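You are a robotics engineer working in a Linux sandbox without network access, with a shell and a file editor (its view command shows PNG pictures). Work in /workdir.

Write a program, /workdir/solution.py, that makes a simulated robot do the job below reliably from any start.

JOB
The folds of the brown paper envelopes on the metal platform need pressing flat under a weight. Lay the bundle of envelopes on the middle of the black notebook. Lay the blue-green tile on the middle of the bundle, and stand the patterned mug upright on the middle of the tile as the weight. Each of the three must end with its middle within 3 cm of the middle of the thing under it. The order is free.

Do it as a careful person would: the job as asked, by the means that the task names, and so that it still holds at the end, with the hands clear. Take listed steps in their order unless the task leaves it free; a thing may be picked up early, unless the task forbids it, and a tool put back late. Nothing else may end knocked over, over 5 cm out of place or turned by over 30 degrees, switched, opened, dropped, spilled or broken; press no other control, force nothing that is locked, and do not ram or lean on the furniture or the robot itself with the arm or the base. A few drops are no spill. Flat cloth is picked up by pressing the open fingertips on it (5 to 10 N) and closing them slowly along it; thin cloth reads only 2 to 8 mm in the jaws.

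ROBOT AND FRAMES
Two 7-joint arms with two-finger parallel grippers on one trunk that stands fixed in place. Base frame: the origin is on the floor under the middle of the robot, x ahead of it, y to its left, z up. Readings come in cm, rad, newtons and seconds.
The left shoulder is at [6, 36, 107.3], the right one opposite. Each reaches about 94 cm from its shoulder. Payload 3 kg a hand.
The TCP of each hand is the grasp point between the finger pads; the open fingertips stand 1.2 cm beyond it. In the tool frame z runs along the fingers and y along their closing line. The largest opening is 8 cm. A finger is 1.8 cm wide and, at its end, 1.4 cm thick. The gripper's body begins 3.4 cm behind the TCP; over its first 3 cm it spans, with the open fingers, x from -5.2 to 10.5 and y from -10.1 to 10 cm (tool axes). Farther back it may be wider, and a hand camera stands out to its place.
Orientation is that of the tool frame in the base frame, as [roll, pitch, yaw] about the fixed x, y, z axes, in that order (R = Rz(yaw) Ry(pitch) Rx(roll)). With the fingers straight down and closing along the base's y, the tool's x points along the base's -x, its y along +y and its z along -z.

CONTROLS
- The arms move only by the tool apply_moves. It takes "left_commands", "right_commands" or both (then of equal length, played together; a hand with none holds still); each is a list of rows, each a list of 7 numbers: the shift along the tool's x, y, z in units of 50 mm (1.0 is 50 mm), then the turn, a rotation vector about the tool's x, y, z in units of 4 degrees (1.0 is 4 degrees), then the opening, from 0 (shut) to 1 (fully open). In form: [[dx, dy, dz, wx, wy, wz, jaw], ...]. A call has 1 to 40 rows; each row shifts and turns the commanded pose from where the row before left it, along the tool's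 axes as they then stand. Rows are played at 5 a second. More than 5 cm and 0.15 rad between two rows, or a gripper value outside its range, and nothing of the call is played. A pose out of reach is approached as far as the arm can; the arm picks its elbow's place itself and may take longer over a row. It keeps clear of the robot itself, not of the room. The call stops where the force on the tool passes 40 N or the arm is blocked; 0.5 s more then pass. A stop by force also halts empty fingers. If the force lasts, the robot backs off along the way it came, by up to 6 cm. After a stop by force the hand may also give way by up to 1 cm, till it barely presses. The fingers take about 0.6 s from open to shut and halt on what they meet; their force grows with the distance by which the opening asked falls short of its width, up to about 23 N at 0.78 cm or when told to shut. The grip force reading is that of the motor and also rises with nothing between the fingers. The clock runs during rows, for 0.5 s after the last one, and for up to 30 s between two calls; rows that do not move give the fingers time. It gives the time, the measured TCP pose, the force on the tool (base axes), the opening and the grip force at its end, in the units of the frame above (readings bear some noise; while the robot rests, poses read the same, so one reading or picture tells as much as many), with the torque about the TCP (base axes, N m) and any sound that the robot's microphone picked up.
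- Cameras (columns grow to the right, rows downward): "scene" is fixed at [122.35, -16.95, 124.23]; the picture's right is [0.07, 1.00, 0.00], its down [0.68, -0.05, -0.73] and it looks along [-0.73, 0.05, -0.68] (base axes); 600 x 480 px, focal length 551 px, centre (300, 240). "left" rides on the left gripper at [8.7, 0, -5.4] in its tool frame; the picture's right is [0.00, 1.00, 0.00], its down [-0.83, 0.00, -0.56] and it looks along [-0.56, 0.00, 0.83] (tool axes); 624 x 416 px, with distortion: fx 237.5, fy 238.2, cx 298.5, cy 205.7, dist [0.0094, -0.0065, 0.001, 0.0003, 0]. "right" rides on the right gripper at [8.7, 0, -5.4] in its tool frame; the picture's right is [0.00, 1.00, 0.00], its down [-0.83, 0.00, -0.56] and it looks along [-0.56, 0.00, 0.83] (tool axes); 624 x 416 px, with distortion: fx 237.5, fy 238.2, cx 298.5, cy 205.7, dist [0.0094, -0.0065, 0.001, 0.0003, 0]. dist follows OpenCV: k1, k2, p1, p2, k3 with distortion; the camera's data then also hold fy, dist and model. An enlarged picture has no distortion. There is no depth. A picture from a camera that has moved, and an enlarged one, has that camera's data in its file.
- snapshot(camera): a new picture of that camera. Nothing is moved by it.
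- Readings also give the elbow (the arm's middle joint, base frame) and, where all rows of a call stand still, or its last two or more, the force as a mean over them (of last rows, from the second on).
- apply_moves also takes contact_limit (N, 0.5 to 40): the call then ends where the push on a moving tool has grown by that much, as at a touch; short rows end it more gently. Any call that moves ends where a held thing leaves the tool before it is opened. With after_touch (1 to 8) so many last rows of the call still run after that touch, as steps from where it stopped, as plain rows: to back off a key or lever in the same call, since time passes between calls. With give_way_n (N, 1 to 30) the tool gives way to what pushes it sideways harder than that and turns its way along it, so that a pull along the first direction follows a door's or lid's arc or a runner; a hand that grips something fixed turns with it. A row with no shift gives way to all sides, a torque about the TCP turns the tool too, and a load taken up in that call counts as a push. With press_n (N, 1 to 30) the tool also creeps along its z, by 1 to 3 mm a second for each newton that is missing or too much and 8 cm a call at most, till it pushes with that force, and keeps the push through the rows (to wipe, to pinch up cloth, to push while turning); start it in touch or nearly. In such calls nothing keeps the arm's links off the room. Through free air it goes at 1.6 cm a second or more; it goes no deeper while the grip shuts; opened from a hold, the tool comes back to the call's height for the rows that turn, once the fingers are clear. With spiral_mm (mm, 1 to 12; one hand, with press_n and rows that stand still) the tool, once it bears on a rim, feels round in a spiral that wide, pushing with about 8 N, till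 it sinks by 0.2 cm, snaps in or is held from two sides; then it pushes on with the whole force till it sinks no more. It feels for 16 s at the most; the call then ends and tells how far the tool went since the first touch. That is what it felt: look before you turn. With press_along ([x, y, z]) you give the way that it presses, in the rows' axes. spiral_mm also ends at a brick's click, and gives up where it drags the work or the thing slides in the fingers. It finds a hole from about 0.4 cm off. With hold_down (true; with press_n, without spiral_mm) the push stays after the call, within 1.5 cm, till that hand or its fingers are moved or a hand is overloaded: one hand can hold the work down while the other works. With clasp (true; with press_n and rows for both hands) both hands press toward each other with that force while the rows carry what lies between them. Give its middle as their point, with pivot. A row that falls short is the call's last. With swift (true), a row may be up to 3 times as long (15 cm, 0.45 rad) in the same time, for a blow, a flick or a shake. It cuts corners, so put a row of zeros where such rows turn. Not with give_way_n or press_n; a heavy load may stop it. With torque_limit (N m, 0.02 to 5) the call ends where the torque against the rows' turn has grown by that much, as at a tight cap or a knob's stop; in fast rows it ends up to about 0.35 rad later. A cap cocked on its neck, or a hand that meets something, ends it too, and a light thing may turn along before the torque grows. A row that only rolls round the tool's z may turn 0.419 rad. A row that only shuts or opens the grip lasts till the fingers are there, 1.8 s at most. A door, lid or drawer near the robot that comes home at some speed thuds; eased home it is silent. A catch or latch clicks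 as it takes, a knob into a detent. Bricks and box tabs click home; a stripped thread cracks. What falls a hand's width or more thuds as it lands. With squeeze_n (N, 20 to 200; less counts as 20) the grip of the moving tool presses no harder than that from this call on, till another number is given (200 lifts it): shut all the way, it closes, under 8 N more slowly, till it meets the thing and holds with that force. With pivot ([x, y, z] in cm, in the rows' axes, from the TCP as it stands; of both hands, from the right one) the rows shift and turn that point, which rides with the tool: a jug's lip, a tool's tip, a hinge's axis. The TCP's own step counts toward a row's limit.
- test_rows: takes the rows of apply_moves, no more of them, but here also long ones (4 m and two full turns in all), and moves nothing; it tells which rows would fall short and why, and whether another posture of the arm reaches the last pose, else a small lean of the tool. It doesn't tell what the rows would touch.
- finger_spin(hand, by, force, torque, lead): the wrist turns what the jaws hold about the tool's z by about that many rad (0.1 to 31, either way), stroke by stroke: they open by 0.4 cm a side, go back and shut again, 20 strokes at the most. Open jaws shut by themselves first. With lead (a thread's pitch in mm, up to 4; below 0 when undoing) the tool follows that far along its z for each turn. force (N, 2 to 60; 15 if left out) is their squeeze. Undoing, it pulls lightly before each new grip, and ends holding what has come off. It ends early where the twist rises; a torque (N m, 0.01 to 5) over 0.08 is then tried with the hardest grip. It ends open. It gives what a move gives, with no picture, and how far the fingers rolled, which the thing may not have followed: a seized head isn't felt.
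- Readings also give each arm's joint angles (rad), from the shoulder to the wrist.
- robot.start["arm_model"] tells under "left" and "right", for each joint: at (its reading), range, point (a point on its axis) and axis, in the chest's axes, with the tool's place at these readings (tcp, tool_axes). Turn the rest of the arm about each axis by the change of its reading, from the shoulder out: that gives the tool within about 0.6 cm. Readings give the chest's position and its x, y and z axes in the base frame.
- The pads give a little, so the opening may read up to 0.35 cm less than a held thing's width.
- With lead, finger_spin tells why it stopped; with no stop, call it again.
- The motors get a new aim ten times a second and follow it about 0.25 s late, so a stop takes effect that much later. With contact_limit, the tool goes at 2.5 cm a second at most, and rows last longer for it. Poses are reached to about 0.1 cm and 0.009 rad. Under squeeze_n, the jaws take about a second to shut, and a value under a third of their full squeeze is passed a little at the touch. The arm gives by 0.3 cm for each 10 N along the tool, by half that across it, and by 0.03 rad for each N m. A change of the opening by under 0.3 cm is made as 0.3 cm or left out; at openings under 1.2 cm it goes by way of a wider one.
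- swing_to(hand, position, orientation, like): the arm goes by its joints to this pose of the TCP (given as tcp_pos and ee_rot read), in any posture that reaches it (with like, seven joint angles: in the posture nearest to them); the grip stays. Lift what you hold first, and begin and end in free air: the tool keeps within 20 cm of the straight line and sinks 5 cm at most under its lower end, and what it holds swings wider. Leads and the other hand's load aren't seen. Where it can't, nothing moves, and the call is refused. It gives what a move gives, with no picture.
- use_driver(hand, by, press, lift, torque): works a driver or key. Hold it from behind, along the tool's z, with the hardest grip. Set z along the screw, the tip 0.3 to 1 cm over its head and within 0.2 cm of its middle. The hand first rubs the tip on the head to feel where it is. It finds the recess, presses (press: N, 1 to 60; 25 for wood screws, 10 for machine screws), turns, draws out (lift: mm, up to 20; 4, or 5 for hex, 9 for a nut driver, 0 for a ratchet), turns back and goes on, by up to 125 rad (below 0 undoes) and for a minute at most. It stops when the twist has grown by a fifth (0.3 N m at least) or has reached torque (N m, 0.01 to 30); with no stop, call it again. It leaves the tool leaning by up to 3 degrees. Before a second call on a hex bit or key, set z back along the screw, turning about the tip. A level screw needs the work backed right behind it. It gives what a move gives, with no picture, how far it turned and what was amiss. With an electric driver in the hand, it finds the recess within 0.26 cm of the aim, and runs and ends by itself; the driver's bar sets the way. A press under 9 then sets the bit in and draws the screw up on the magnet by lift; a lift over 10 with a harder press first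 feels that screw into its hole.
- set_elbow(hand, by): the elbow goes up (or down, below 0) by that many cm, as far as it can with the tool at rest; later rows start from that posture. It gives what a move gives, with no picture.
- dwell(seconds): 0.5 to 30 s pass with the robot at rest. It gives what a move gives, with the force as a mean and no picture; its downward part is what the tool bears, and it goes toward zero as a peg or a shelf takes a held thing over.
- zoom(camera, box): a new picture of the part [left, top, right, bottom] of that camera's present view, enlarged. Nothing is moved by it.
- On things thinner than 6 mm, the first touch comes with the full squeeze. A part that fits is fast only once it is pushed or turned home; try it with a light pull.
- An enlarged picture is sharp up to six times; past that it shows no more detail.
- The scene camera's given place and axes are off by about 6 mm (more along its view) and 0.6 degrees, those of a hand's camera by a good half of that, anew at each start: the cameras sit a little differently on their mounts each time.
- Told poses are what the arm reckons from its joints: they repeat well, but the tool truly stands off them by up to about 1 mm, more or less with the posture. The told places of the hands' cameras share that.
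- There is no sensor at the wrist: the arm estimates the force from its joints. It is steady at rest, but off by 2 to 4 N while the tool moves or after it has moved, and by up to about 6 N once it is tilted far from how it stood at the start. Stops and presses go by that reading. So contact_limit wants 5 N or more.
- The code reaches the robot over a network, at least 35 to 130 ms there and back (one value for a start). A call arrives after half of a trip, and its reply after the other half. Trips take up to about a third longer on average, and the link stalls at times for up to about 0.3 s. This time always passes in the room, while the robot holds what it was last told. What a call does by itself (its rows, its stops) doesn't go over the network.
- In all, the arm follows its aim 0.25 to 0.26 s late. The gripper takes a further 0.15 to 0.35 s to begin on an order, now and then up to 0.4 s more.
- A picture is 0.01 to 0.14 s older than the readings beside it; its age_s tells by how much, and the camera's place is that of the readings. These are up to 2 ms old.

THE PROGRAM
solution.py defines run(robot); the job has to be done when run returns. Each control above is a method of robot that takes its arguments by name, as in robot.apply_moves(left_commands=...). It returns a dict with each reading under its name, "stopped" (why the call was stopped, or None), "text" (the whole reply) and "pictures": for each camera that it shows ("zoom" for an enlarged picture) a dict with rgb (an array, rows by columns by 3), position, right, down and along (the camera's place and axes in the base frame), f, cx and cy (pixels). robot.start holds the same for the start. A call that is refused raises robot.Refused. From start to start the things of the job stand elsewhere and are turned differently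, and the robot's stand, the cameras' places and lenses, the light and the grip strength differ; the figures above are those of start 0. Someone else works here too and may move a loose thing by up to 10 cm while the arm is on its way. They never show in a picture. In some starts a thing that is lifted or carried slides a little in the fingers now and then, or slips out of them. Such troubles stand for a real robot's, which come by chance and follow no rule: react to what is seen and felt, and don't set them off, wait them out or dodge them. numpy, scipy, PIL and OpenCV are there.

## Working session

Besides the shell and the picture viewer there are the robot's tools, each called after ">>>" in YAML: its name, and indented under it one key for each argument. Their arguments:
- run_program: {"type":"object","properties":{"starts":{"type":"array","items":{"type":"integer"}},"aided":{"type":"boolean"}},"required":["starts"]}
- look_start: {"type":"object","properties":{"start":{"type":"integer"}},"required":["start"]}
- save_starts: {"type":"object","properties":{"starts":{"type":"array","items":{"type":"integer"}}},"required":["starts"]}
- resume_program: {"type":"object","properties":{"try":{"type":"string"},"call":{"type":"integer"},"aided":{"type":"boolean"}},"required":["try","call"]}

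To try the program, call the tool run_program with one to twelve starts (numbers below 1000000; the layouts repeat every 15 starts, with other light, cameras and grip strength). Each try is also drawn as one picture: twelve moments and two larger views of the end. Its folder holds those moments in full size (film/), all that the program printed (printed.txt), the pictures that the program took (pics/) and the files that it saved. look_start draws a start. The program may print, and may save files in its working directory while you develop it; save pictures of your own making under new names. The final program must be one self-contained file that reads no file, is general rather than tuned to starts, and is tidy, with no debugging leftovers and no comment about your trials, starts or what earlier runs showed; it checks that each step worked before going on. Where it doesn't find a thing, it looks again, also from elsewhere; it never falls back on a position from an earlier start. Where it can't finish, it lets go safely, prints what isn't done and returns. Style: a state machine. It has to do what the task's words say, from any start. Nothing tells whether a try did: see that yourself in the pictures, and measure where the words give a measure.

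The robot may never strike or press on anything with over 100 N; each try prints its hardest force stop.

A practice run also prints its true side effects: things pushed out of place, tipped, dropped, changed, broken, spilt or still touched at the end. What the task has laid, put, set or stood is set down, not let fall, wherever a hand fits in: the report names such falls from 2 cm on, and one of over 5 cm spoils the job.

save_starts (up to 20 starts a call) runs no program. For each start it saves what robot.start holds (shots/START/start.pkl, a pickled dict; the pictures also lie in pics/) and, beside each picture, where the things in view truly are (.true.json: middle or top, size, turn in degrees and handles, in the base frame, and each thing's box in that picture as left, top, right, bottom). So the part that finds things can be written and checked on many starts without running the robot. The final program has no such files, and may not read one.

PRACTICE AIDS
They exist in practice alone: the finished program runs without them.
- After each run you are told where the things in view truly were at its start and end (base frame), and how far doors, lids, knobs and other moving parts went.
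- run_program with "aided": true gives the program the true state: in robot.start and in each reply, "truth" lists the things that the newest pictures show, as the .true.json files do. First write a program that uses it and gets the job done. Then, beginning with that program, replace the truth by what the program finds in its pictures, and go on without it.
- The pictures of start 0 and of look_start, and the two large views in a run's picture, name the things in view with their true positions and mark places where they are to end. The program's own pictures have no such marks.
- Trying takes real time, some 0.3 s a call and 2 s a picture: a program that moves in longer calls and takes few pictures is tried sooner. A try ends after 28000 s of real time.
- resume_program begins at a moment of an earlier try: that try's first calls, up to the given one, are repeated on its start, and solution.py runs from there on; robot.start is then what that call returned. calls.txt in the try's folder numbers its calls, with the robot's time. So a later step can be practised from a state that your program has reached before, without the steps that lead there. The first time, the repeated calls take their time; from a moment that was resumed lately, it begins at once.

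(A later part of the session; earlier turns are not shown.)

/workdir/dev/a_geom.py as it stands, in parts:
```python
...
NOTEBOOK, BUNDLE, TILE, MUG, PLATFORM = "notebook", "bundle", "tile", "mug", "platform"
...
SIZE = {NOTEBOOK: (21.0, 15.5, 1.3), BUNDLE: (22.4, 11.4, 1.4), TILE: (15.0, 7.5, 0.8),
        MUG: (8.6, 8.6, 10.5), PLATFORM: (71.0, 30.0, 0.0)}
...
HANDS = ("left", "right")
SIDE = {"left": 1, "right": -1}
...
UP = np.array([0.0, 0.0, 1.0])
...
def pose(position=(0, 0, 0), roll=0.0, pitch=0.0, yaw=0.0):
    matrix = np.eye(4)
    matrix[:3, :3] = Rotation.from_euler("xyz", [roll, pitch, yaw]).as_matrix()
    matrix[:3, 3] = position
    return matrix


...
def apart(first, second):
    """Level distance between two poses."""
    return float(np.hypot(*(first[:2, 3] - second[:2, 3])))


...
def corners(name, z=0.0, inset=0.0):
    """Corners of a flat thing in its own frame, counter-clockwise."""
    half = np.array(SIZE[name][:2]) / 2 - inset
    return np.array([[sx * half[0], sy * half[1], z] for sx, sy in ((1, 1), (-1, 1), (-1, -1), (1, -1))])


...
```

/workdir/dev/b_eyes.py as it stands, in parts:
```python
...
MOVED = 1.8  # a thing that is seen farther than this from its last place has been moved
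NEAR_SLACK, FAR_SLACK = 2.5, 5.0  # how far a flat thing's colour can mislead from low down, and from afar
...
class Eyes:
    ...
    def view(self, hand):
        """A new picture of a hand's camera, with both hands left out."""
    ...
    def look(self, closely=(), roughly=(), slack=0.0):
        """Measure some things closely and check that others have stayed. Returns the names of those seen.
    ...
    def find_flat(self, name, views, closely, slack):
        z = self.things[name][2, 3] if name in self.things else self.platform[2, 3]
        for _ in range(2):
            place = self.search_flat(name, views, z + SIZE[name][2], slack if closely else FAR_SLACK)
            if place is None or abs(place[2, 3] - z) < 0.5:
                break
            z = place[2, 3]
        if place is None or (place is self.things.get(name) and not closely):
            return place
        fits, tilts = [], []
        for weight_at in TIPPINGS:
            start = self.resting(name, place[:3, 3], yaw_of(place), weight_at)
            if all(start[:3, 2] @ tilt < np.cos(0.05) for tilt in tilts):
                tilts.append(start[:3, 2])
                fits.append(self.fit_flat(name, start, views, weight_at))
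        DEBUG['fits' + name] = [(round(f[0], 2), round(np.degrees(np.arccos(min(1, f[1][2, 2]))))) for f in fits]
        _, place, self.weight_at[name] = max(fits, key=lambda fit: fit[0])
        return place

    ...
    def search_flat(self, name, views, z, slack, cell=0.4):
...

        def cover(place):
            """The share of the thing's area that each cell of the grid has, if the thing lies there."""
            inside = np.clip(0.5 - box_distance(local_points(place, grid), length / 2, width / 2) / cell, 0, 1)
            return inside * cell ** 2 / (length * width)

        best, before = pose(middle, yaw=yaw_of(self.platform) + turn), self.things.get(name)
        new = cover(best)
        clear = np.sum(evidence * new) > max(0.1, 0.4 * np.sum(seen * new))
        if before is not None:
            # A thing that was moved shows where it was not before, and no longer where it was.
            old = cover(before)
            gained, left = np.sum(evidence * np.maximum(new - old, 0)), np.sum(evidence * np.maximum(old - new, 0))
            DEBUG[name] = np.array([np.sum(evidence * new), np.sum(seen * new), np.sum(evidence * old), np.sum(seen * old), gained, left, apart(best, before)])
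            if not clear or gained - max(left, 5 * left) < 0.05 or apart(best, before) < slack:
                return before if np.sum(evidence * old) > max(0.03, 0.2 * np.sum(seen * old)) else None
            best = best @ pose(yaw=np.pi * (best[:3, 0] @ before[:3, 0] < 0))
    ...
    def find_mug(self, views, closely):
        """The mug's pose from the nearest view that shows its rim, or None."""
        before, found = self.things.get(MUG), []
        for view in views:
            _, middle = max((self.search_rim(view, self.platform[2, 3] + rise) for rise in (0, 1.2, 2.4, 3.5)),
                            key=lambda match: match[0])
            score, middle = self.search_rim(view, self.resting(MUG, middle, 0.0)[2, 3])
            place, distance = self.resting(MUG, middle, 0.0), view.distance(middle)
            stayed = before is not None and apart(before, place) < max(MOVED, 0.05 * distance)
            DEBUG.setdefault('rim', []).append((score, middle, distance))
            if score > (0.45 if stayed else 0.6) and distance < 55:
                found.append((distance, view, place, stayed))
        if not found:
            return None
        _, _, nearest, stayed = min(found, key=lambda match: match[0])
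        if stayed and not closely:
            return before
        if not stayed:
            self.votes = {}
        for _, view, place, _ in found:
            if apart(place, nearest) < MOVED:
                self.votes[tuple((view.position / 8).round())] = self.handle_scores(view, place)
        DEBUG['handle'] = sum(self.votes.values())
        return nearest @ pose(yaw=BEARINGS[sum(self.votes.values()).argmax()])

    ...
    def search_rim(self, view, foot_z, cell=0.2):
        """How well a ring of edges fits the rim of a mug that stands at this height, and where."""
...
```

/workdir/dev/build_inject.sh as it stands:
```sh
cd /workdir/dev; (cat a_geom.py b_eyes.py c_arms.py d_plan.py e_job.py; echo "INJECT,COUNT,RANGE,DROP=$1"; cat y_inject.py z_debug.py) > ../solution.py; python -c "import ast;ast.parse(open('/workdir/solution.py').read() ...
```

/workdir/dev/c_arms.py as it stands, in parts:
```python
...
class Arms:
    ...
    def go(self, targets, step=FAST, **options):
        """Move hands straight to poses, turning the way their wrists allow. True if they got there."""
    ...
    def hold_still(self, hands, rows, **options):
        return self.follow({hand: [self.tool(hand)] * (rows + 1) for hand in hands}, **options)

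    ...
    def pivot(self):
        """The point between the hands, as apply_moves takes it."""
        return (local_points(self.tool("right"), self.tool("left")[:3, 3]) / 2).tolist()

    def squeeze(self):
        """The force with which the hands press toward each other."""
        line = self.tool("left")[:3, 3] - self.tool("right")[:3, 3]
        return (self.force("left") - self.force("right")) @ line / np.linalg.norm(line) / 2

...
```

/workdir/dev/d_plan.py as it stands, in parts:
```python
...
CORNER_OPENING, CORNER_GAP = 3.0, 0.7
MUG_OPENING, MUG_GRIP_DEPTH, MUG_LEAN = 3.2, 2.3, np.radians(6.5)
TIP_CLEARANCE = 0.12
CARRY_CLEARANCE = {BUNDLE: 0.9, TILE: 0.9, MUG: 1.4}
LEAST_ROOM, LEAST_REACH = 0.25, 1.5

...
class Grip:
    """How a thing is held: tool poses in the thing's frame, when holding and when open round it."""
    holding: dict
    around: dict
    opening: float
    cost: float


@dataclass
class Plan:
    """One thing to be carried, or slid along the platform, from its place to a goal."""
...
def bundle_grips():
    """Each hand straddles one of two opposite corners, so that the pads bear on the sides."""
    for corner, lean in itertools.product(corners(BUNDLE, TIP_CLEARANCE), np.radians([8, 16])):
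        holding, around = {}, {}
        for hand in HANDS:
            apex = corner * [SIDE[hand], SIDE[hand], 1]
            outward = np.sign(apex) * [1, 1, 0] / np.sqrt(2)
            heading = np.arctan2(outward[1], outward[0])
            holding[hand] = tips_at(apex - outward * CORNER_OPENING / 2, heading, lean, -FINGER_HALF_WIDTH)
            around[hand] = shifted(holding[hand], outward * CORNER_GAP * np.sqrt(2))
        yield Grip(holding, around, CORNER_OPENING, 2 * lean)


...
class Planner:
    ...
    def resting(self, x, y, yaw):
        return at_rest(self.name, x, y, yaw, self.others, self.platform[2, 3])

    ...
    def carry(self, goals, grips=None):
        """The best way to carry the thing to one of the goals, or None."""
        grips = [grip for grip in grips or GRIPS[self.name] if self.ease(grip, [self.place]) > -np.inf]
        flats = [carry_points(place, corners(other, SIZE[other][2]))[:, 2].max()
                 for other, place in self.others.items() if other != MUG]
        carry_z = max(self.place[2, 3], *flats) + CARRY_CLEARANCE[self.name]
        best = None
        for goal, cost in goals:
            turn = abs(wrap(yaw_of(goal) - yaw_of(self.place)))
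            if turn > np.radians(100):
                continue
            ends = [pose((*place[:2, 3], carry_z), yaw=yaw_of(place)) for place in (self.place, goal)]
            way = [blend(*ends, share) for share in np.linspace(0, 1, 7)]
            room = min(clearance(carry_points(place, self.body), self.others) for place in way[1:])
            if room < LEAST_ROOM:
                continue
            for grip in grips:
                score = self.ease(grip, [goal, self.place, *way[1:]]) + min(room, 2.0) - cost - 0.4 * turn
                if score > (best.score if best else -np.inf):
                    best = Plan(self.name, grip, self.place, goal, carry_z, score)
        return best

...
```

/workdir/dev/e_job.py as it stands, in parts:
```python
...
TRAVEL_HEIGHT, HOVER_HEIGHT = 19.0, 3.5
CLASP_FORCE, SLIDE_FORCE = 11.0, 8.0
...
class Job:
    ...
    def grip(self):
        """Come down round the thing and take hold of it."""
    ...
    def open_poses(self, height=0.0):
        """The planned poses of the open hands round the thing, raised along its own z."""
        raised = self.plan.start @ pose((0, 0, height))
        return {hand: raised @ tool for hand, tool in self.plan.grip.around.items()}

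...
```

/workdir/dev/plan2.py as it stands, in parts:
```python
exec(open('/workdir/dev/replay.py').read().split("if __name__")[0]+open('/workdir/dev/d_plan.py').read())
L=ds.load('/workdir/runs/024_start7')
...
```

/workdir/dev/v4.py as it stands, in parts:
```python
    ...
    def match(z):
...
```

```bash
cd /workdir/dev; cat e_job.py y_inject.py z_debug.py
```

```text
# ---------------------------------------------------------------- the job

GOOD_OFFSET, FAIR_OFFSET, ALLOWED_OFFSET = 1.6, 2.5, 3.0
TRAVEL_HEIGHT, HOVER_HEIGHT = 19.0, 3.5
CLASP_FORCE, SLIDE_FORCE = 11.0, 8.0
TOUCH_GAP = 0.07  # how far over a surface the fingertips read after a touch
VIEWPOINTS = ((17, 10, 36), (21, 4, 32), (15, 16, 31), (25, 10, 39), (17, 10, 36))
LEG = {BUNDLE: 7.0, TILE: 10.0, MUG: 6.0}
MAX_LEGS, MAX_TRIES, MAX_STATES = 30, 20, 600


class Job:
    """The state machine. Each state is a method that returns the next one, or None at the end."""

    def __init__(self, robot):
        self.arms = Arms(robot)
        self.eyes = Eyes(self.arms)
        self.felt = None  # the point at which the platform's height was felt
        self.plan = None
        self.load = None  # the pose of the thing in the hands, while there is one
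        self.span = 0.0
        self.tries = dict.fromkeys(SIZE, 0)
        self.failed = []  # the grips that failed since a thing was last moved
        self.trouble = "too many steps were needed"

    def run(self):
        state = self.calibrate
        for _ in range(MAX_STATES):
            try:
                state = state()
            except self.arms.robot.Refused as refusal:
                print("A move was refused:", refusal)
                state = self.set_down if self.load is not None and state != self.set_down else self.withdraw
            if state is None:
                return
        self.give_up()

    # ---- states

    def calibrate(self):
        """Raise the hands and find how their cameras sit."""
        self.arms.travel(self.overview(48, 20))
        self.eyes.calibrate()
        return self.find_platform

    def find_platform(self):
        """Look at the space ahead of the robot, from further places if need be."""
        for ahead, aside in ((48, 20), (42, 30), (56, 16)):
            self.arms.travel(self.overview(ahead, aside))
            if self.eyes.find_platform():
                return self.survey
        return self.fail("the platform was not found")

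    def survey(self):
        """Find all four things from above the platform, from further places if need be."""
        missing = set(STACK)
        for viewpoint in VIEWPOINTS:
            self.arms.opening.update(dict.fromkeys(HANDS, JAW_MAX))
            self.arms.travel({hand: self.viewpoint(hand, *viewpoint) for hand in HANDS})
            missing -= self.eyes.look(STACK)
            if not missing:
                break
        else:
            return self.fail("not found: " + ", ".join(sorted(missing)))
        if self.felt is None or self.plan is None and clearance(self.felt, self.eyes.things) < 1.5:
            return self.feel_platform
        return self.choose if self.eyes.handle_known() else self.find_handle

    def find_handle(self):
        """Look at the mug from several sides, until it is clear which way its handle points."""
        middle = self.eyes.things[MUG][:3, 3]
        hand = "left" if middle[1] > 0 else "right"
        self.make_way([hand])
        for turn in np.radians([-60, 60, 0, -110, 110]):
            heading = easy_heading(hand, middle) + turn
            tool = tool_down(middle + [11 * np.cos(heading), 11 * np.sin(heading), 25], heading)
            if reach_margin(hand, tool) > LEAST_REACH and self.arms.go({hand: tool}):
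                self.eyes.look([MUG])
                if self.eyes.handle_known():
                    break
        self.arms.travel({hand: self.viewpoint(hand, *VIEWPOINTS[0])})
        return self.choose

    def feel_platform(self):
        """Touch a bare spot of the platform, which tells its height better than the cameras do."""
        arms = self.arms
        self.tries[PLATFORM] += 1
        if self.tries[PLATFORM] > MAX_TRIES:
            return self.fail("the platform's height could not be felt")
        hand, tool = bare_spot(self.eyes.platform, self.eyes.things)
        self.make_way([hand])
        arms.opening[hand] = 1.5
        if not arms.go({hand: self.at_travel_height(tool)}):
            return self.withdraw
        self.eyes.look(roughly=[MUG])
        if room_for_fingers(tool, self.eyes.things) < 1.0:
            return self.withdraw
        arms.go({hand: shifted(tool, 3.0 * UP)}, 1.5)
        arms.go({hand: shifted(tool, 2.5 * UP)}, CAREFUL)
        rise = arms.lower({hand: tool}, 2.5)
        if arms.readings["stopped"] and abs(rise) < 2.3:
            self.eyes.correct_level(rise - TOUCH_GAP)
            self.felt = carry_points(arms.tool(hand), [(0, 0, TIP)])
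        return self.withdraw

    def choose(self):
        """Plan the next step for the lowest thing that is not yet where it belongs."""
        name = next((name for name in STACK[1:] if not self.in_place(name)), None)
        if name is None:
            return self.finish
        self.tries[name] += 1
        if self.tries[name] > MAX_TRIES:
            return self.fail(f"the {name} could not be put in place")
        self.plan = self.next_move(name)
        return self.approach if self.plan else self.fail(f"there is no room to move the {name}")

    def approach(self):
        """Hover over the grip and look again from close by, until the thing stays where it was seen."""
        plan, arms = self.plan, self.arms
        self.make_way(plan.hands)
        arms.opening.update(dict.fromkeys(plan.hands, plan.grip.opening))
        if not arms.go({hand: self.at_travel_height(tool) for hand, tool in self.open_poses().items()}):
            self.failed.append(plan.grip)
            return self.withdraw
        for height in (HOVER_HEIGHT + 4, HOVER_HEIGHT, HOVER_HEIGHT):
            if not self.confirm():
                return self.withdraw
            depth = MUG_GRIP_DEPTH if plan.name == MUG else 0.0
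            if not arms.go(self.open_poses(height + depth), 1.5):
                self.failed.append(plan.grip)
                return self.withdraw
        if not self.confirm():
            return self.withdraw
        return self.grip if plan.carry_z else self.slide

    def grip(self):
        """Come down round the thing and take hold of it."""
        plan, arms = self.plan, self.arms
        self.failed.append(plan.grip)
        free = TIP + MUG_GRIP_DEPTH if plan.name == MUG else SIZE[plan.name][2]
        arms.go(self.open_poses(free + 0.7), 1.0)
        arms.go(self.open_poses(free + 0.5), CAREFUL)
        if plan.name == MUG:
            if arms.lower(self.open_poses()) > 0.5:
                return self.withdraw
        else:
            rise = arms.lower(self.open_poses(), 0.4)
            if rise > 0.35:
                return self.withdraw
            arms.go(self.open_poses(max(rise + 0.05, -0.1)), CAREFUL)
        if plan.name == BUNDLE:
            self.clasp()
        else:
            arms.set_jaws(plan.hands, SIZE[TILE][1] - 1.2 if plan.name == TILE else 0.0)
        if not self.holding():
            return self.release
        self.load = plan.start
        return self.carry

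    def carry(self):
        """Lift the thing just clear of the others and take it over its goal in short legs."""
        plan = self.plan
        marks = wall_marks(self.eyes.view(plan.hands[0]), self.load) if plan.name == MUG else None
        for _ in range(MAX_LEGS):
            over_goal = plan.raised(plan.goal)
            way = max(apart(self.load, over_goal), 10 * np.linalg.norm(turn_between(self.load, over_goal)))
            if self.load[2, 3] < plan.carry_z - 0.1:
                went = self.move_load(plan.raised(self.load), CAREFUL)
            elif way > 0.3:
                went = self.move_load(blend(self.load, over_goal, 1 / np.ceil(way / LEG[plan.name])), 1.0)
            else:
                break
            if not went:
                break
            self.failed = []
            if plan.name == MUG:
                sag = mug_sag(self.eyes.view(plan.hands[0]), self.load, marks)
                self.load = shifted(self.load, -sag * (sag > 0.25) * UP)
            self.watch_way()
        return self.set_down

    def set_down(self):
        """Lower the thing until it bears on what is under it."""
        rest = self.under_load()
        self.eyes.expect(self.plan.name, rest)
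        if self.holding():
            drop = self.load[2, 3] - rest[2, 3]
            self.arms.lower({hand: shifted(self.arms.tool(hand), -drop * UP) for hand in self.plan.hands}, 1.5)
        return self.release

    def release(self):
        plan, arms = self.plan, self.arms
        self.load = None
        if plan.name == BUNDLE:
            arms.go({hand: shifted(arms.tool(hand) @ pose((1.2, 0, 0)), 0.3 * UP) for hand in HANDS}, 0.3)
        else:
            arms.set_jaws(plan.hands, plan.grip.opening)
        return self.withdraw

    def slide(self):
        """Draw a flat thing to a place with room for the fingers, with the fingertips on top of it."""
        plan, arms = self.plan, self.arms
        self.failed = []
        (hand, tool), = self.open_poses().items()
        arms.go({hand: shifted(tool, 1.0 * UP)}, 1.0)
        # An end that overhangs tips down to the platform under the fingertips.
        depth = carry_points(tool, TIP * UP)[2] - self.eyes.platform[2, 3] - SIZE[plan.name][2] / 2
        if arms.lower({hand: tool}, depth) < 0.8 and arms.readings["stopped"]:
            arms.shift([hand], -0.2 * UP, CREEP)
            arms.move_load([hand], plan.raised(plan.start), plan.raised(plan.goal), 0.4,
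                           press_n=SLIDE_FORCE, contact_limit=2 * SLIDE_FORCE)
        return self.withdraw

    def withdraw(self):
        self.lift_hands()
        return self.survey

    def finish(self):
        print("Done; offsets in cm:", ", ".join(f"{name} {self.offset(name):.1f}" for name in STACK[1:]))

    def give_up(self):
        if self.load is not None:
            self.set_down()
            self.release()
        self.lift_hands()
        undone = [name for name in STACK[1:] if not self.offset(name) < ALLOWED_OFFSET]
        print(f"Stopped: {self.trouble}. Not seen in place: {', '.join(undone) or 'nothing'}.")

    # ---- what the states share

    def fail(self, trouble):
        self.trouble = trouble
        return self.give_up

    @staticmethod
    def below(name):
        return STACK[STACK.index(name) - 1]

    def lying_on(self, name):
        things = self.eyes.things
        return [other for other in STACK[STACK.index(name) + 1:]
                if len(overlap(other, things[other], name, things[name]))]

    def offset(self, name):
        """How far a thing's middle is from that of the thing that belongs under it."""
        things, below = self.eyes.things, self.below(name)
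        if name not in things or below not in things or things[name][2, 2] < np.cos(0.09):
            return np.inf
        middles = [things[name]]
        if name == MUG:
            middles.append(things[MUG] @ pose(((HANDLE_REACH - MUG_RADIUS) / 2, 0, 0)))
        return max(apart(middle, things[below]) for middle in middles)

    def in_place(self, name):
        settled = name == MUG or self.lying_on(name) or self.tries[name] >= MAX_TRIES - 2
        return self.offset(name) < (FAIR_OFFSET if settled else GOOD_OFFSET)

    def next_move(self, name):
        """A plan that puts a thing in place, or first clears the way for that; None if there is none."""
        things, below = self.eyes.things, self.below(name)
        covers = self.lying_on(name) or [other for other in self.lying_on(below) if other == MUG != name]
        planner = Planner(self.eyes.platform, things, covers[-1] if covers else name)
        goals = list(planner.goals_aside() if covers else planner.goals_on(things[below]))
        plan = planner.carry(goals, [grip for grip in GRIPS[planner.name] if grip not in self.failed]) or planner.carry(goals)
        if planner.name == MUG:
            return plan
        if len(self.failed) >= 3 or planner.best_ease(planner.place) == -np.inf:
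            plan = planner.slide() or plan
        if plan is None:
            mug = Planner(self.eyes.platform, things, MUG)
            plan = mug.carry([spot for spot in mug.goals_aside() if apart(spot[0], mug.place) > 5.0])
        return plan

    @staticmethod
    def overview(ahead, aside):
        return {hand: tool_down((ahead, aside * SIDE[hand], 100), np.pi, -0.2) for hand in HANDS}

    def viewpoint(self, hand, spread, back, height):
        """A pose from which a hand's camera looks down on its half of the platform."""
        platform = self.eyes.platform
        position = carry_points(platform, (-SIDE[hand] * spread, 8.0 - back, height - 3.0))
        return tool_down(position, yaw_of(platform) - np.pi / 2, -0.2)

    def make_way(self, busy):
        """Take the other hand out of the way, with its camera turned to the platform."""
        for hand in set(HANDS) - set(busy):
            position = np.array([54.0, 44.0 * SIDE[hand], self.eyes.platform[2, 3] + 31.0])
            away = position - self.eyes.platform[:3, 3]
            self.arms.travel({hand: tool_down(position, np.arctan2(away[1], away[0]), 0.25)})

    def at_travel_height(self, tool):
        return shifted(tool, max(self.eyes.platform[2, 3] + TRAVEL_HEIGHT - tool[2, 3], 0.0) * UP)

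    def lift_hands(self):
        if self.eyes.platform is None:
            return
        low = [hand for hand in HANDS if self.arms.tool(hand)[2, 3] < self.eyes.platform[2, 3] + TRAVEL_HEIGHT - 1]
        if low:
            self.arms.go({hand: self.arms.tool(hand) @ pose((0, 0, -1.5)) for hand in low}, CAREFUL)
            self.arms.shift(low, 2.5 * UP, 0.8)
            self.arms.go({hand: self.at_travel_height(self.arms.tool(hand)) for hand in low})

    def open_poses(self, height=0.0):
        """The planned poses of the open hands round the thing, raised along its own z."""
        raised = self.plan.start @ pose((0, 0, height))
        return {hand: raised @ tool for hand, tool in self.plan.grip.around.items()}

    def something_moved(self, names):
        before = dict(self.eyes.things)
        return any(apart(before[name], self.eyes.things[name]) > MOVED for name in self.eyes.look(roughly=names))

    def confirm(self):
        """Look again and aim at the thing anew. False if it is lost or something has been moved."""
        plan, before = self.plan, dict(self.eyes.things)
        seen = self.eyes.look([plan.name], [MUG], NEAR_SLACK)
        if plan.name not in seen or any(apart(before[name], self.eyes.things[name]) > MOVED for name in seen):
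            return False
        plan.start = self.eyes.things[plan.name]
        return True

    def clasp(self):
        """Close the hands on the bundle's corners till they press on it."""
        arms, grip = self.arms, self.plan.grip
        closer = {hand: shifted(arms.tool(hand), 0.8 * self.plan.start[:3, :3]
                                @ (grip.holding[hand] - grip.around[hand])[:3, 3]) for hand in HANDS}
        arms.go(closer, 0.2, contact_limit=TOUCH_FORCE)
        for _ in range(3):
            arms.hold_still(HANDS, 8, clasp=True, press_n=CLASP_FORCE, pivot=arms.pivot())
            if arms.squeeze() > 0.6 * CLASP_FORCE:
                break
        self.span = np.linalg.norm((grip.holding["left"] - grip.holding["right"])[:3, 3])

    def holding(self):
        arms, name = self.arms, self.plan.name
        if name == BUNDLE:
            return arms.squeeze() > 4.0 and abs(arms.span() - self.span) < 1.2
        width = arms.width(self.plan.hands[0])
        return abs(width - SIZE[TILE][1]) < 0.45 if name == TILE else 0.15 < width < 1.3

    def move_load(self, end, step):
        """One leg of a carry. True if it went through and the thing is still held."""
        hands, arms = self.plan.hands, self.arms
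        options = dict(clasp=True, press_n=CLASP_FORCE) if len(hands) == 2 else {}
        went = arms.move_load(hands, self.load, end, step, **options)
        self.load = end
        return went and self.holding()

    def watch_way(self):
        """Look at the other things, and choose the goal anew if one of them was moved."""
        plan, eyes = self.plan, self.eyes
        eyes.expect(plan.name, self.load)
        below = self.below(plan.name)
        on_stack = apart(eyes.things[below], plan.goal) < MOVED
        if apart(self.load, plan.goal) > 4.0 and self.something_moved({below, MUG} - {plan.name}):
            planner = Planner(eyes.platform, {**eyes.things, plan.name: self.under_load()}, plan.name)
            goals = planner.goals_on(eyes.things[below]) if on_stack else planner.goals_aside()
            anew = planner.carry(goals, [plan.grip]) or planner.carry(planner.goals_aside(), [plan.grip])
            plan.goal = anew.goal if anew else plan.start

    def under_load(self):
        """The pose in which the load would rest if it were lowered here."""
        return self.eyes.resting(self.plan.name, self.load[:3, 3], yaw_of(self.load))


def run(robot):
    Job(robot).run()

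RNG=np.random.default_rng(); INJ=dict(left=COUNT,on=False)
_choose=Job.choose; _set_down=Job.set_down
def choose(self):
    n=_choose(self); p=self.plan; INJ['on']=False
    if n==self.approach and p.name==INJECT and p.carry_z and INJ['left'] and apart(p.goal,self.eyes.things[self.below(p.name)])<2:
        u=unit((p.start-p.goal)[:3,3]*[1,1,0]); d=RNG.uniform(*RANGE); a=RNG.normal(0,0.25)
        p.goal=shifted(p.goal,d*pose(yaw=a)[:3,:3]@u); INJ['on']=True; dprint('INJECT',d,desc(p.goal))
    return n
def set_down(self):
    if INJ['on'] and self.holding():
        INJ['left']-=1; INJ['on']=False
        if DROP: self.eyes.expect(self.plan.name,self.under_load()); return self.release
    return _set_down(self)
Job.choose=choose; Job.set_down=set_down


import pickle, time
np.set_printoptions(precision=2, suppress=True, linewidth=200)
LOG=[]; PICS={}
import builtins
def dprint(*a):
    with open('trace.txt','a') as f: builtins.print(*a,file=f)
STATE=['']
def desc(T): return '(%.1f %.1f %.1f y%.0f t%.0f)'%(*T[:3,3],np.degrees(yaw_of(T)),np.degrees(np.arccos(min(1,abs(T[2,2])))))
TRUTH={}
TRUE_NAME = {'notebook':NOTEBOOK, 'bundle of envelopes':BUNDLE, 'glazed tile':TILE, 'patterned mug':MUG}
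def picture(self,c):
    r=self.robot.snapshot(camera=c); PICS[c]=r['pictures'][c]
    tr=r.get('truth',[])
    for t in (tr['things'] if isinstance(tr,dict) else tr):
        if t['name'] in TRUE_NAME: TRUTH[TRUE_NAME[t['name']]]=t
    return PICS[c]
Arms.picture=picture
def err(k,T):
    if k not in TRUTH: return ''
    t=TRUTH[k]; c=carry_points(T,(1.95*(k==MUG),0,SIZE[k][2]/2)); d=c-t['centre']
    dy=np.degrees(wrap(yaw_of(T)-np.radians(t['yaw'])+(np.pi/2 if k==NOTEBOOK else 0),2*np.pi if k==MUG else np.pi))
    dt=np.degrees(np.arccos(min(1,T[2,2])))-t['tilt']
    return '{OFF %.1f %.1f %.1f y%.0f t%.0f}'%(*d,dy,dt) if np.linalg.norm(d)>0.7 or abs(dy)>(12 if k==MUG else 4) or abs(dt)>4 else ''
_sag=mug_sag
def mug_sag(*a):
    r=_sag(*a); dprint('    sag',np.array(DEBUG['sag']),err(MUG,shifted(a[1],-r*UP))); return r
_look=Eyes.look
def look(self,closely=(),roughly=(),slack=0.0):
    names=[k for k in STACK if k in (*closely,*roughly)]
    pre=dict(things=dict(self.things),votes=dict(self.votes),platform=self.platform,mount=dict(self.mount),references=self.references)
    DEBUG.clear(); TRUTH.clear(); seen=_look(self,closely,roughly,slack)
    LOG.append(dict(pics=dict(PICS),names=names,closely=closely,roughly=roughly,slack=slack,truth=dict(TRUTH),pre=pre,things=dict(self.things),state=STATE[0],readings={k:v for k,v in self.arms.readings.items() if k not in('pictures','truth')}))
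    s='    look%d '%(len(LOG)-1)+' '.join((k[0]+(desc(self.things[k]) if k not in pre['things'] or np.abs(pre['things'][k]-self.things[k]).max()>1e-3 else '=') if k in seen else k[0]+'?')+(err(k,self.things[k]) if k in self.things else '') for k in names)
    if 'rim' in DEBUG: s+=' rim '+' '.join('%.2f@%d'%(a[0],a[2]) for a in DEBUG['rim'])
    if 'handle' in DEBUG:
        v=DEBUG['handle']; s+=' handle %.1f/%.1f'%(v.max(),v[np.abs(wrap(BEARINGS-BEARINGS[v.argmax()]))>0.5].max())
    dprint(s)
    return seen
Eyes.look=look
def traced(name):
    f=getattr(Job,name)
    def g(self):
        STATE[0]=name; t0=time.process_time()
        n=f(self)
        s='[%s] t=%.0f cpu=%.1f -> %s'%(name,self.arms.readings['t'],time.process_time()-t0,getattr(n,'__name__',None))
        if name in('find_platform','feel_platform') and self.eyes.platform is not None: s+=' %s z=%.2f'%(desc(self.eyes.platform),self.eyes.platform[2,3])
        if name=='calibrate': s+=str(self.eyes.mount)
        if name=='choose' and self.plan and n==self.approach:
            p=self.plan; s+=' %s %s %s goal%s score %.1f '%(p.name,p.hands,'carry' if p.carry_z else 'SLIDE',desc(p.goal),p.score)+' '.join(desc(p.start@t) for t in p.grip.holding.values())
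        dprint(s)
        return n
    g.__name__=name
    setattr(Job,name,g)
for n in 'calibrate find_platform survey find_handle feel_platform choose approach grip carry set_down release slide withdraw'.split(): traced(n)
_follow=Arms.follow
def follow(self,paths,**o):
    ok=_follow(self,paths,**o); r=self.readings
    extra=[l for l in r['text'].split('\n') if not l.startswith(('left_','right_','left joints','right joints','chest','t:','stop'))]
    if STATE[0] in('grip','carry','set_down','slide','feel_platform') or not ok or extra:
        dprint('     ',' | '.join('%s %s F%s w%.2f'%(h[0],r[h+'_tcp_pos'],r[h+'_ft_force'],r[h+'_gripper_width']) for h in paths),('sq %.1f span %.2f'%(self.squeeze(),self.span()) if len(paths)==2 else ''),(r['stopped'] or '')[:110].replace('the force on the tool changed by as much as was asked','TOUCH').split('; the comm')[0],'NOTE '+str(extra) if extra else '')
    return ok
Arms.follow=follow
_go=Arms.go
def go(self,t,*a,**o):
    ok=_go(self,t,*a,**o)
    if not ok and not self.readings['stopped']: dprint('      SHORT',self.shortfall(t),{h:(desc(x),desc(self.tool(h)),self.readings[h+'_joint angles']) for h,x in t.items()})
    return ok
Arms.go=go
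def run(robot):
    try: Job(robot).run()
    finally: pickle.dump(LOG,open('log.pkl','wb'))
```

```bash
cd /workdir/dev; cat ev7.py; ls ../runs | sed 's/_start.*//' | uniq -c | tail -8; export OMP_NUM_THREADS=1 OPENBLAS_NUM_THREADS=1; timeout 500 python ev7.py 2>&1 | tail -40
```

```text
# errors of the estimate at each hover stage (aided runs)
exec(open('/workdir/dev/replay.py').read().split("if __name__")[0])
import collections
R=collections.defaultdict(list)
for r in sorted(glob.glob('/workdir/runs/0[12]*')):
    if r[14:17]<'018' or not glob.glob(r+'/log.pkl'): continue
    L=ds.load(r); k=0
    for i,e in enumerate(L):
        k=k+1 if e['state']=='approach' else 0
        names=[n for n in e['closely'] if n in (BUNDLE,TILE)]
        for n in names:
            if n not in e['truth'] or (k==0 and e['state']!='survey'): continue
            t=e['truth'][n]; T=e['things'][n]; d=(carry_points(T,(0,0,SIZE[n][2]/2))-t['centre'])[:2]; dy=wrap(yaw_of(T)-np.radians(t['yaw']),np.pi)
            worst=max(np.linalg.norm(d+dy*np.array([-c[1],c[0]])) for c in (corners(n)@T[:3,:3].T))
            if worst<3: R[n,'flat' if t['centre'][2]<57.6 else 'tilted' if t['tilt']>1.5 else 'raised',k].append(worst)
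for k in sorted(R): print(k,len(R[k]),np.percentile(R[k],[50,90,100]).round(2))
      8 017
      6 018
      6 019
      1 020
     12 021
     12 022
     10 023
     12 024
('bundle', 'flat', 0) 84 [0.21 0.4  0.69]
('bundle', 'flat', 1) 50 [0.23 0.36 0.45]
('bundle', 'flat', 2) 50 [0.22 0.34 1.36]
('bundle', 'flat', 3) 48 [0.23 0.45 0.58]
('bundle', 'flat', 4) 44 [0.24 0.45 0.6 ]
('bundle', 'raised', 0) 268 [0.34 0.54 0.99]
('bundle', 'raised', 1) 24 [0.28 0.46 0.64]
('bundle', 'raised', 2) 22 [0.46 0.87 1.05]
('bundle', 'raised', 3) 22 [1.07 1.42 1.89]
('bundle', 'raised', 4) 22 [1.22 1.57 2.03]
('bundle', 'tilted', 0) 19 [0.42 1.17 1.18]
('bundle', 'tilted', 1) 19 [0.29 0.5  0.67]
('bundle', 'tilted', 2) 16 [0.25 0.45 0.66]
('bundle', 'tilted', 3) 16 [0.31 0.49 1.15]
('bundle', 'tilted', 4) 16 [0.35 0.5  1.21]
('tile', 'flat', 0) 200 [0.18 0.38 0.55]
('tile', 'flat', 1) 51 [0.15 0.25 0.32]
('tile', 'flat', 2) 51 [0.13 0.23 0.3 ]
('tile', 'flat', 3) 51 [0.11 0.25 1.36]
('tile', 'flat', 4) 48 [0.11 0.24 0.32]
('tile', 'raised', 0) 115 [0.2  0.34 0.68]
('tile', 'raised', 1) 15 [0.24 0.34 0.47]
('tile', 'raised', 2) 15 [0.26 0.36 0.88]
('tile', 'raised', 3) 15 [0.28 0.36 0.39]
('tile', 'raised', 4) 15 [0.29 0.45 0.97]
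('tile', 'tilted', 0) 56 [0.21 0.37 0.94]
('tile', 'tilted', 1) 43 [0.21 0.4  0.49]
('tile', 'tilted', 2) 43 [0.2  0.33 0.85]
('tile', 'tilted', 3) 43 [0.18 0.29 0.42]
('tile', 'tilted', 4) 43 [0.2  0.32 0.86]
```

```bash
cd /workdir/dev; cat plan1.py plan2.py ds.py replay.py; mkdir -p bak1; cp a_geom.py b_eyes.py c_arms.py d_plan.py e_job.py z_debug.py bak1/
python - <<'E'
import re
def sub(f,a,b,n=1):
    s=open(f).read(); assert s.count(a)==n,(f,a,s.count(a)); open(f,'w').write(s.replace(a,b))
# 1
sub('d_plan.py','''TIP_CLEARANCE = 0.12
CARRY_CLEARANCE = {BUNDLE: 0.9, TILE: 0.9, MUG: 1.4}
''','''TIP_CLEARANCE, CARRY_CLEARANCE = 0.12, 1.4
''')
sub('d_plan.py','CARRY_CLEARANCE[self.name]','CARRY_CLEARANCE')
# 6
sub('d_plan.py','''    for corner, lean in itertools.product(corners(BUNDLE, TIP_CLEARANCE), np.radians([8, 16])):
        holding, around = {}, {}
        for hand in HANDS:
            apex = corner * [SIDE[hand], SIDE[hand], 1]
''','''    for corner, rise, lean in itertools.product(corners(BUNDLE, TIP_CLEARANCE), (0, 0.35), np.radians([8, 16])):
        holding, around = {}, {}
        for hand in HANDS:
            apex = corner * [SIDE[hand], SIDE[hand], 1] + rise * UP
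''')
sub('d_plan.py','yield Grip(holding, around, CORNER_OPENING, 2 * lean)','yield Grip(holding, around, CORNER_OPENING, 15 * rise + 2 * lean)')
# 2, 4
sub('b_eyes.py','z + SIZE[name][2], slack if closely else FAR_SLACK)','z + SIZE[name][2], slack)')
sub('b_eyes.py','''clear = np.sum(evidence * new) > max(0.1, 0.4 * np.sum(seen * new))''','''clear = np.sum(evidence * new) > max(0.18 if slack else 0.1, 0.4 * np.sum(seen * new))''')
sub('e_job.py','''        return any(apart(before[name], self.eyes.things[name]) > MOVED for name in self.eyes.look(roughly=names))

    def confirm(self):
        """Look again and aim at the thing anew. False if it is lost or something has been moved."""
        plan, before = self.plan, dict(self.eyes.things)
        seen = self.eyes.look([plan.name], [MUG], NEAR_SLACK)
''','''        seen = self.eyes.look(roughly=names, slack=FAR_SLACK)
        return any(apart(before[name], self.eyes.things[name]) > MOVED for name in seen)

    def confirm(self, aim_anew):
        """Look at the planned thing again. False if it is lost or something has been moved."""
        plan, before = self.plan, dict(self.eyes.things)
        seen = self.eyes.look([plan.name] if aim_anew else [], [plan.name, MUG], NEAR_SLACK)
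''')
sub('e_job.py','''        for height in (HOVER_HEIGHT + 4, HOVER_HEIGHT, HOVER_HEIGHT):
            if not self.confirm():
                return self.withdraw
            depth = MUG_GRIP_DEPTH if plan.name == MUG else 0.0
            if not arms.go(self.open_poses(height + depth), 1.5):
                self.failed.append(plan.grip)
                return self.withdraw
        if not self.confirm():
            return self.withdraw
        return self.grip if plan.carry_z else self.slide
''','''        if not self.confirm(aim_anew=True):
            return self.withdraw
        depth = MUG_GRIP_DEPTH if plan.name == MUG else 0.0
        for height in (HOVER_HEIGHT + 4, HOVER_HEIGHT, HOVER_HEIGHT):
            if not arms.go(self.open_poses(height + depth), 1.5):
                self.failed.append(plan.grip)
                return self.withdraw
            # From low down, the hands hide too much of the bundle for it to be measured.
            if not self.confirm(aim_anew=plan.name != BUNDLE):
                return self.withdraw
        return self.grip if plan.carry_z else self.slide
''')
# 3
sub('e_job.py','''        for _ in range(3):
            arms.hold_still(HANDS, 8, clasp=True, press_n=CLASP_FORCE, pivot=arms.pivot())
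            if arms.squeeze() > 0.6 * CLASP_FORCE:
                break
        self.span = np.linalg.norm((grip.holding["left"] - grip.holding["right"])[:3, 3])
''','''        for _ in range(7):
            arms.hold_still(HANDS, 3, clasp=True, press_n=CLASP_FORCE, pivot=arms.pivot())
            if arms.squeeze() > 0.6 * CLASP_FORCE or arms.span() < grip.span() - SPAN_SLACK:
                break
''')
sub('e_job.py','abs(arms.span() - self.span) < 1.2','abs(arms.span() - self.plan.grip.span()) < SPAN_SLACK')
sub('e_job.py','        self.span = 0.0\n','')
sub('e_job.py','TOUCH_GAP = 0.07','SPAN_SLACK = 1.2  # by which the hands\' distance may differ from that of a clasped bundle\'s corners\nTOUCH_GAP = 0.07')
sub('d_plan.py','''    opening: float
    cost: float
''','''    opening: float
    cost: float

    def span(self):
        return np.linalg.norm((self.holding["left"] - self.holding["right"])[:3, 3])
''')
# 5
sub('b_eyes.py','''            _, middle = max((self.search_rim(view, self.platform[2, 3] + rise) for rise in (0, 1.2, 2.4, 3.5)),
                            key=lambda match: match[0])
            score, middle = self.search_rim(view, self.resting(MUG, middle, 0.0)[2, 3])
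''','''            score, middle = self.search_mug(view, before)
''')
sub('b_eyes.py','''    @staticmethod
    def edges_without_ribs(''','''    def search_mug(self, view, before):
        """The score and the middle of the best rim in a view. The mug's last height is tried first."""
        if before is not None:
            score, middle = self.search_rim(view, before[2, 3])
            if score > 0.6 and apart(before, pose(middle)) < MOVED:
                return score, middle
        _, middle = max((self.search_rim(view, self.platform[2, 3] + rise) for rise in (0, 1.2, 2.4, 3.5)),
                        key=lambda match: match[0])
        return self.search_rim(view, self.resting(MUG, middle, 0.0)[2, 3])

    @staticmethod
    def edges_without_ribs(''')
E
```

```text
exec(open('/workdir/dev/replay.py').read().split("if __name__")[0]+open('/workdir/dev/d_plan.py').read())
from multiprocessing import Pool
import os
if not os.path.exists('/workdir/tmp/lay.pkl'):
    pickle.dump([(ds.load(r)[1]['platform'],ds.load(r)[1]['things']) for r in ds.runs()],open('/workdir/tmp/lay.pkl','wb'))
LAY=pickle.load(open('/workdir/tmp/lay.pkl','rb'))
name=sys.argv[1]
def step(pl,th,name):
    below=STACK[STACK.index(name)-1]
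    P=Planner(pl,th,name); p=P.carry(P.goals_on(th[below]))
    if p: return 'carry' + ('-shallow' if p.grip.cost>3 else ''),p
    if P.best_ease(P.place)==-np.inf:
        p=P.slide()
        if p: return 'slide',p
    return 'NONE',None
def one(s):
    rng=np.random.default_rng(s); pl,th0=LAY[s]; out=[]
    th=dict(th0)
    if name==TILE:
        P=Planner(pl,th,BUNDLE); x,y=th[NOTEBOOK][:2,3]; th[BUNDLE]=P.resting(x,y,np.radians(rng.uniform(15,45)))
    g=th[NOTEBOOK][:2,3]; u=unit(th[name][:2,3]-g)
    for d in np.repeat(np.arange(3,20,2.0),2):
        t=dict(th); x,y=g+(d+rng.uniform(-1,1))*u+rng.normal(0,1.5,2)
        t[name]=Planner(pl,th,name).resting(x,y,np.radians(rng.uniform(10,50))); tilt=np.degrees(np.arccos(min(1,t[name][2,2])))
        t0=time.time(); k,p=step(pl,t,name)
        if k=="slide": t[name]=Planner(pl,th,name).resting(*p.goal[:2,3],yaw_of(p.goal)); k+='>'+step(pl,t,name)[0]
        out.append((s,d,round(tilt),k,time.time()-t0))
    return out
if __name__=='__main__':
    with Pool(2) as p: out=sum(p.map(one,range(15),1),[])
    import collections
    for d in np.arange(3,20,2.0): print(d,collections.Counter((o[3],'tilted' if o[2]>1 else '') for o in out if o[1]==d).most_common())
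    print([o[:4] for o in out if 'NONE' in o[3]],max(o[4] for o in out))
exec(open('/workdir/dev/replay.py').read().split("if __name__")[0]+open('/workdir/dev/d_plan.py').read())
L=ds.load('/workdir/runs/024_start7')
for i in (16,29):
    e=L[i]; P=Planner(e['pre']['platform'],e['things'],BUNDLE); print(desc(P.place),P.best_ease(P.place),P.slide())
    for g in GRIPS[BUNDLE]:
        T={h:P.place@t for h,t in g.around.items()}
        print('  ',[(desc(t),round(reach_margin(h,t),1),round(clearance(carry_points(t,hand_points(3.0)),P.others),2),round(carry_points(t,hand_points(3.0))[:,2].min(),2)) for h,t in T.items()])
import pickle,glob,sys,numpy as np
sys.path.insert(0,'/workdir/dev')
def runs(): return sorted(glob.glob('/workdir/runs/01[123]_start*'),key=lambda p:int(p.split('start')[1]))
def load(r): return pickle.load(open(r+'/log.pkl','rb'))
def cal(s): return pickle.load(open(glob.glob(f'/workdir/runs/01[45]_start{s}')[0]+'/cal.pkl','rb'))
# replay.py run look name : redo a logged look and draw it
exec(open('/workdir/dev/evlib.py').read())
import glob
def restore(e):
    arms=Fake(); arms.set(e); eyes=Eyes(arms); p=e['pre']
    eyes.things=dict(p['things']); eyes.votes=dict(p['votes']); eyes.platform=p['platform']; eyes.mount=p['mount']; eyes.references=p['references']
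    return arms,eyes
def desc(T): return '(%.1f %.1f %.1f y%.0f)'%(*T[:3,3],np.degrees(yaw_of(T)))
if __name__=='__main__':
  rows=[]
  for a in sys.argv[1:]:
    r,i,n=a.split(','); n={'n':NOTEBOOK,'b':BUNDLE,'t':TILE}[n]
    e=ds.load(glob.glob('/workdir/runs/'+r)[0])[int(i)]
    arms,eyes=restore(e); before=dict(eyes.things); DEBUG.clear(); views=eyes.views(); seen=eyes.look(e['closely'],e.get('roughly',e['names']),e.get('slack',0))
    print(a,seen,desc(eyes.things[n]),DEBUG.get(n))
    ims=[]
    for v,ref in zip(views,eyes.references):
        v.rate_colours(ref)
        for o in STACK[STACK.index(n)+1:]:
            for p in eyes.solids(o): v.hide(p,1)
        im=v.picture['rgb'].copy(); lk=((v.likeness[n]+1)*127).astype('u1')[...,None].repeat(3,2); lk[v.free==0]=(60,60,140)
        for T,col in ((before.get(n),(255,0,0)),(eyes.things[n],(0,255,0))):
            if T is None: continue
            P=carry_points(T,body_points(n)+SIZE[n][2]*UP); P=P[(P-v.position)@v.axes[2]>1]
            for p in v.pixels(P):
                for m in (im,lk): cv2.circle(m,tuple(p.round().astype(int).tolist()),1,col,-1)
        ims+=[im,lk]
    rows.append(cv2.resize(np.hstack(ims),None,fx=0.75,fy=0.75,interpolation=cv2.INTER_AREA))
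  cv2.imwrite('/workdir/tmp/m1.png',np.vstack(rows)[...,::-1])
```

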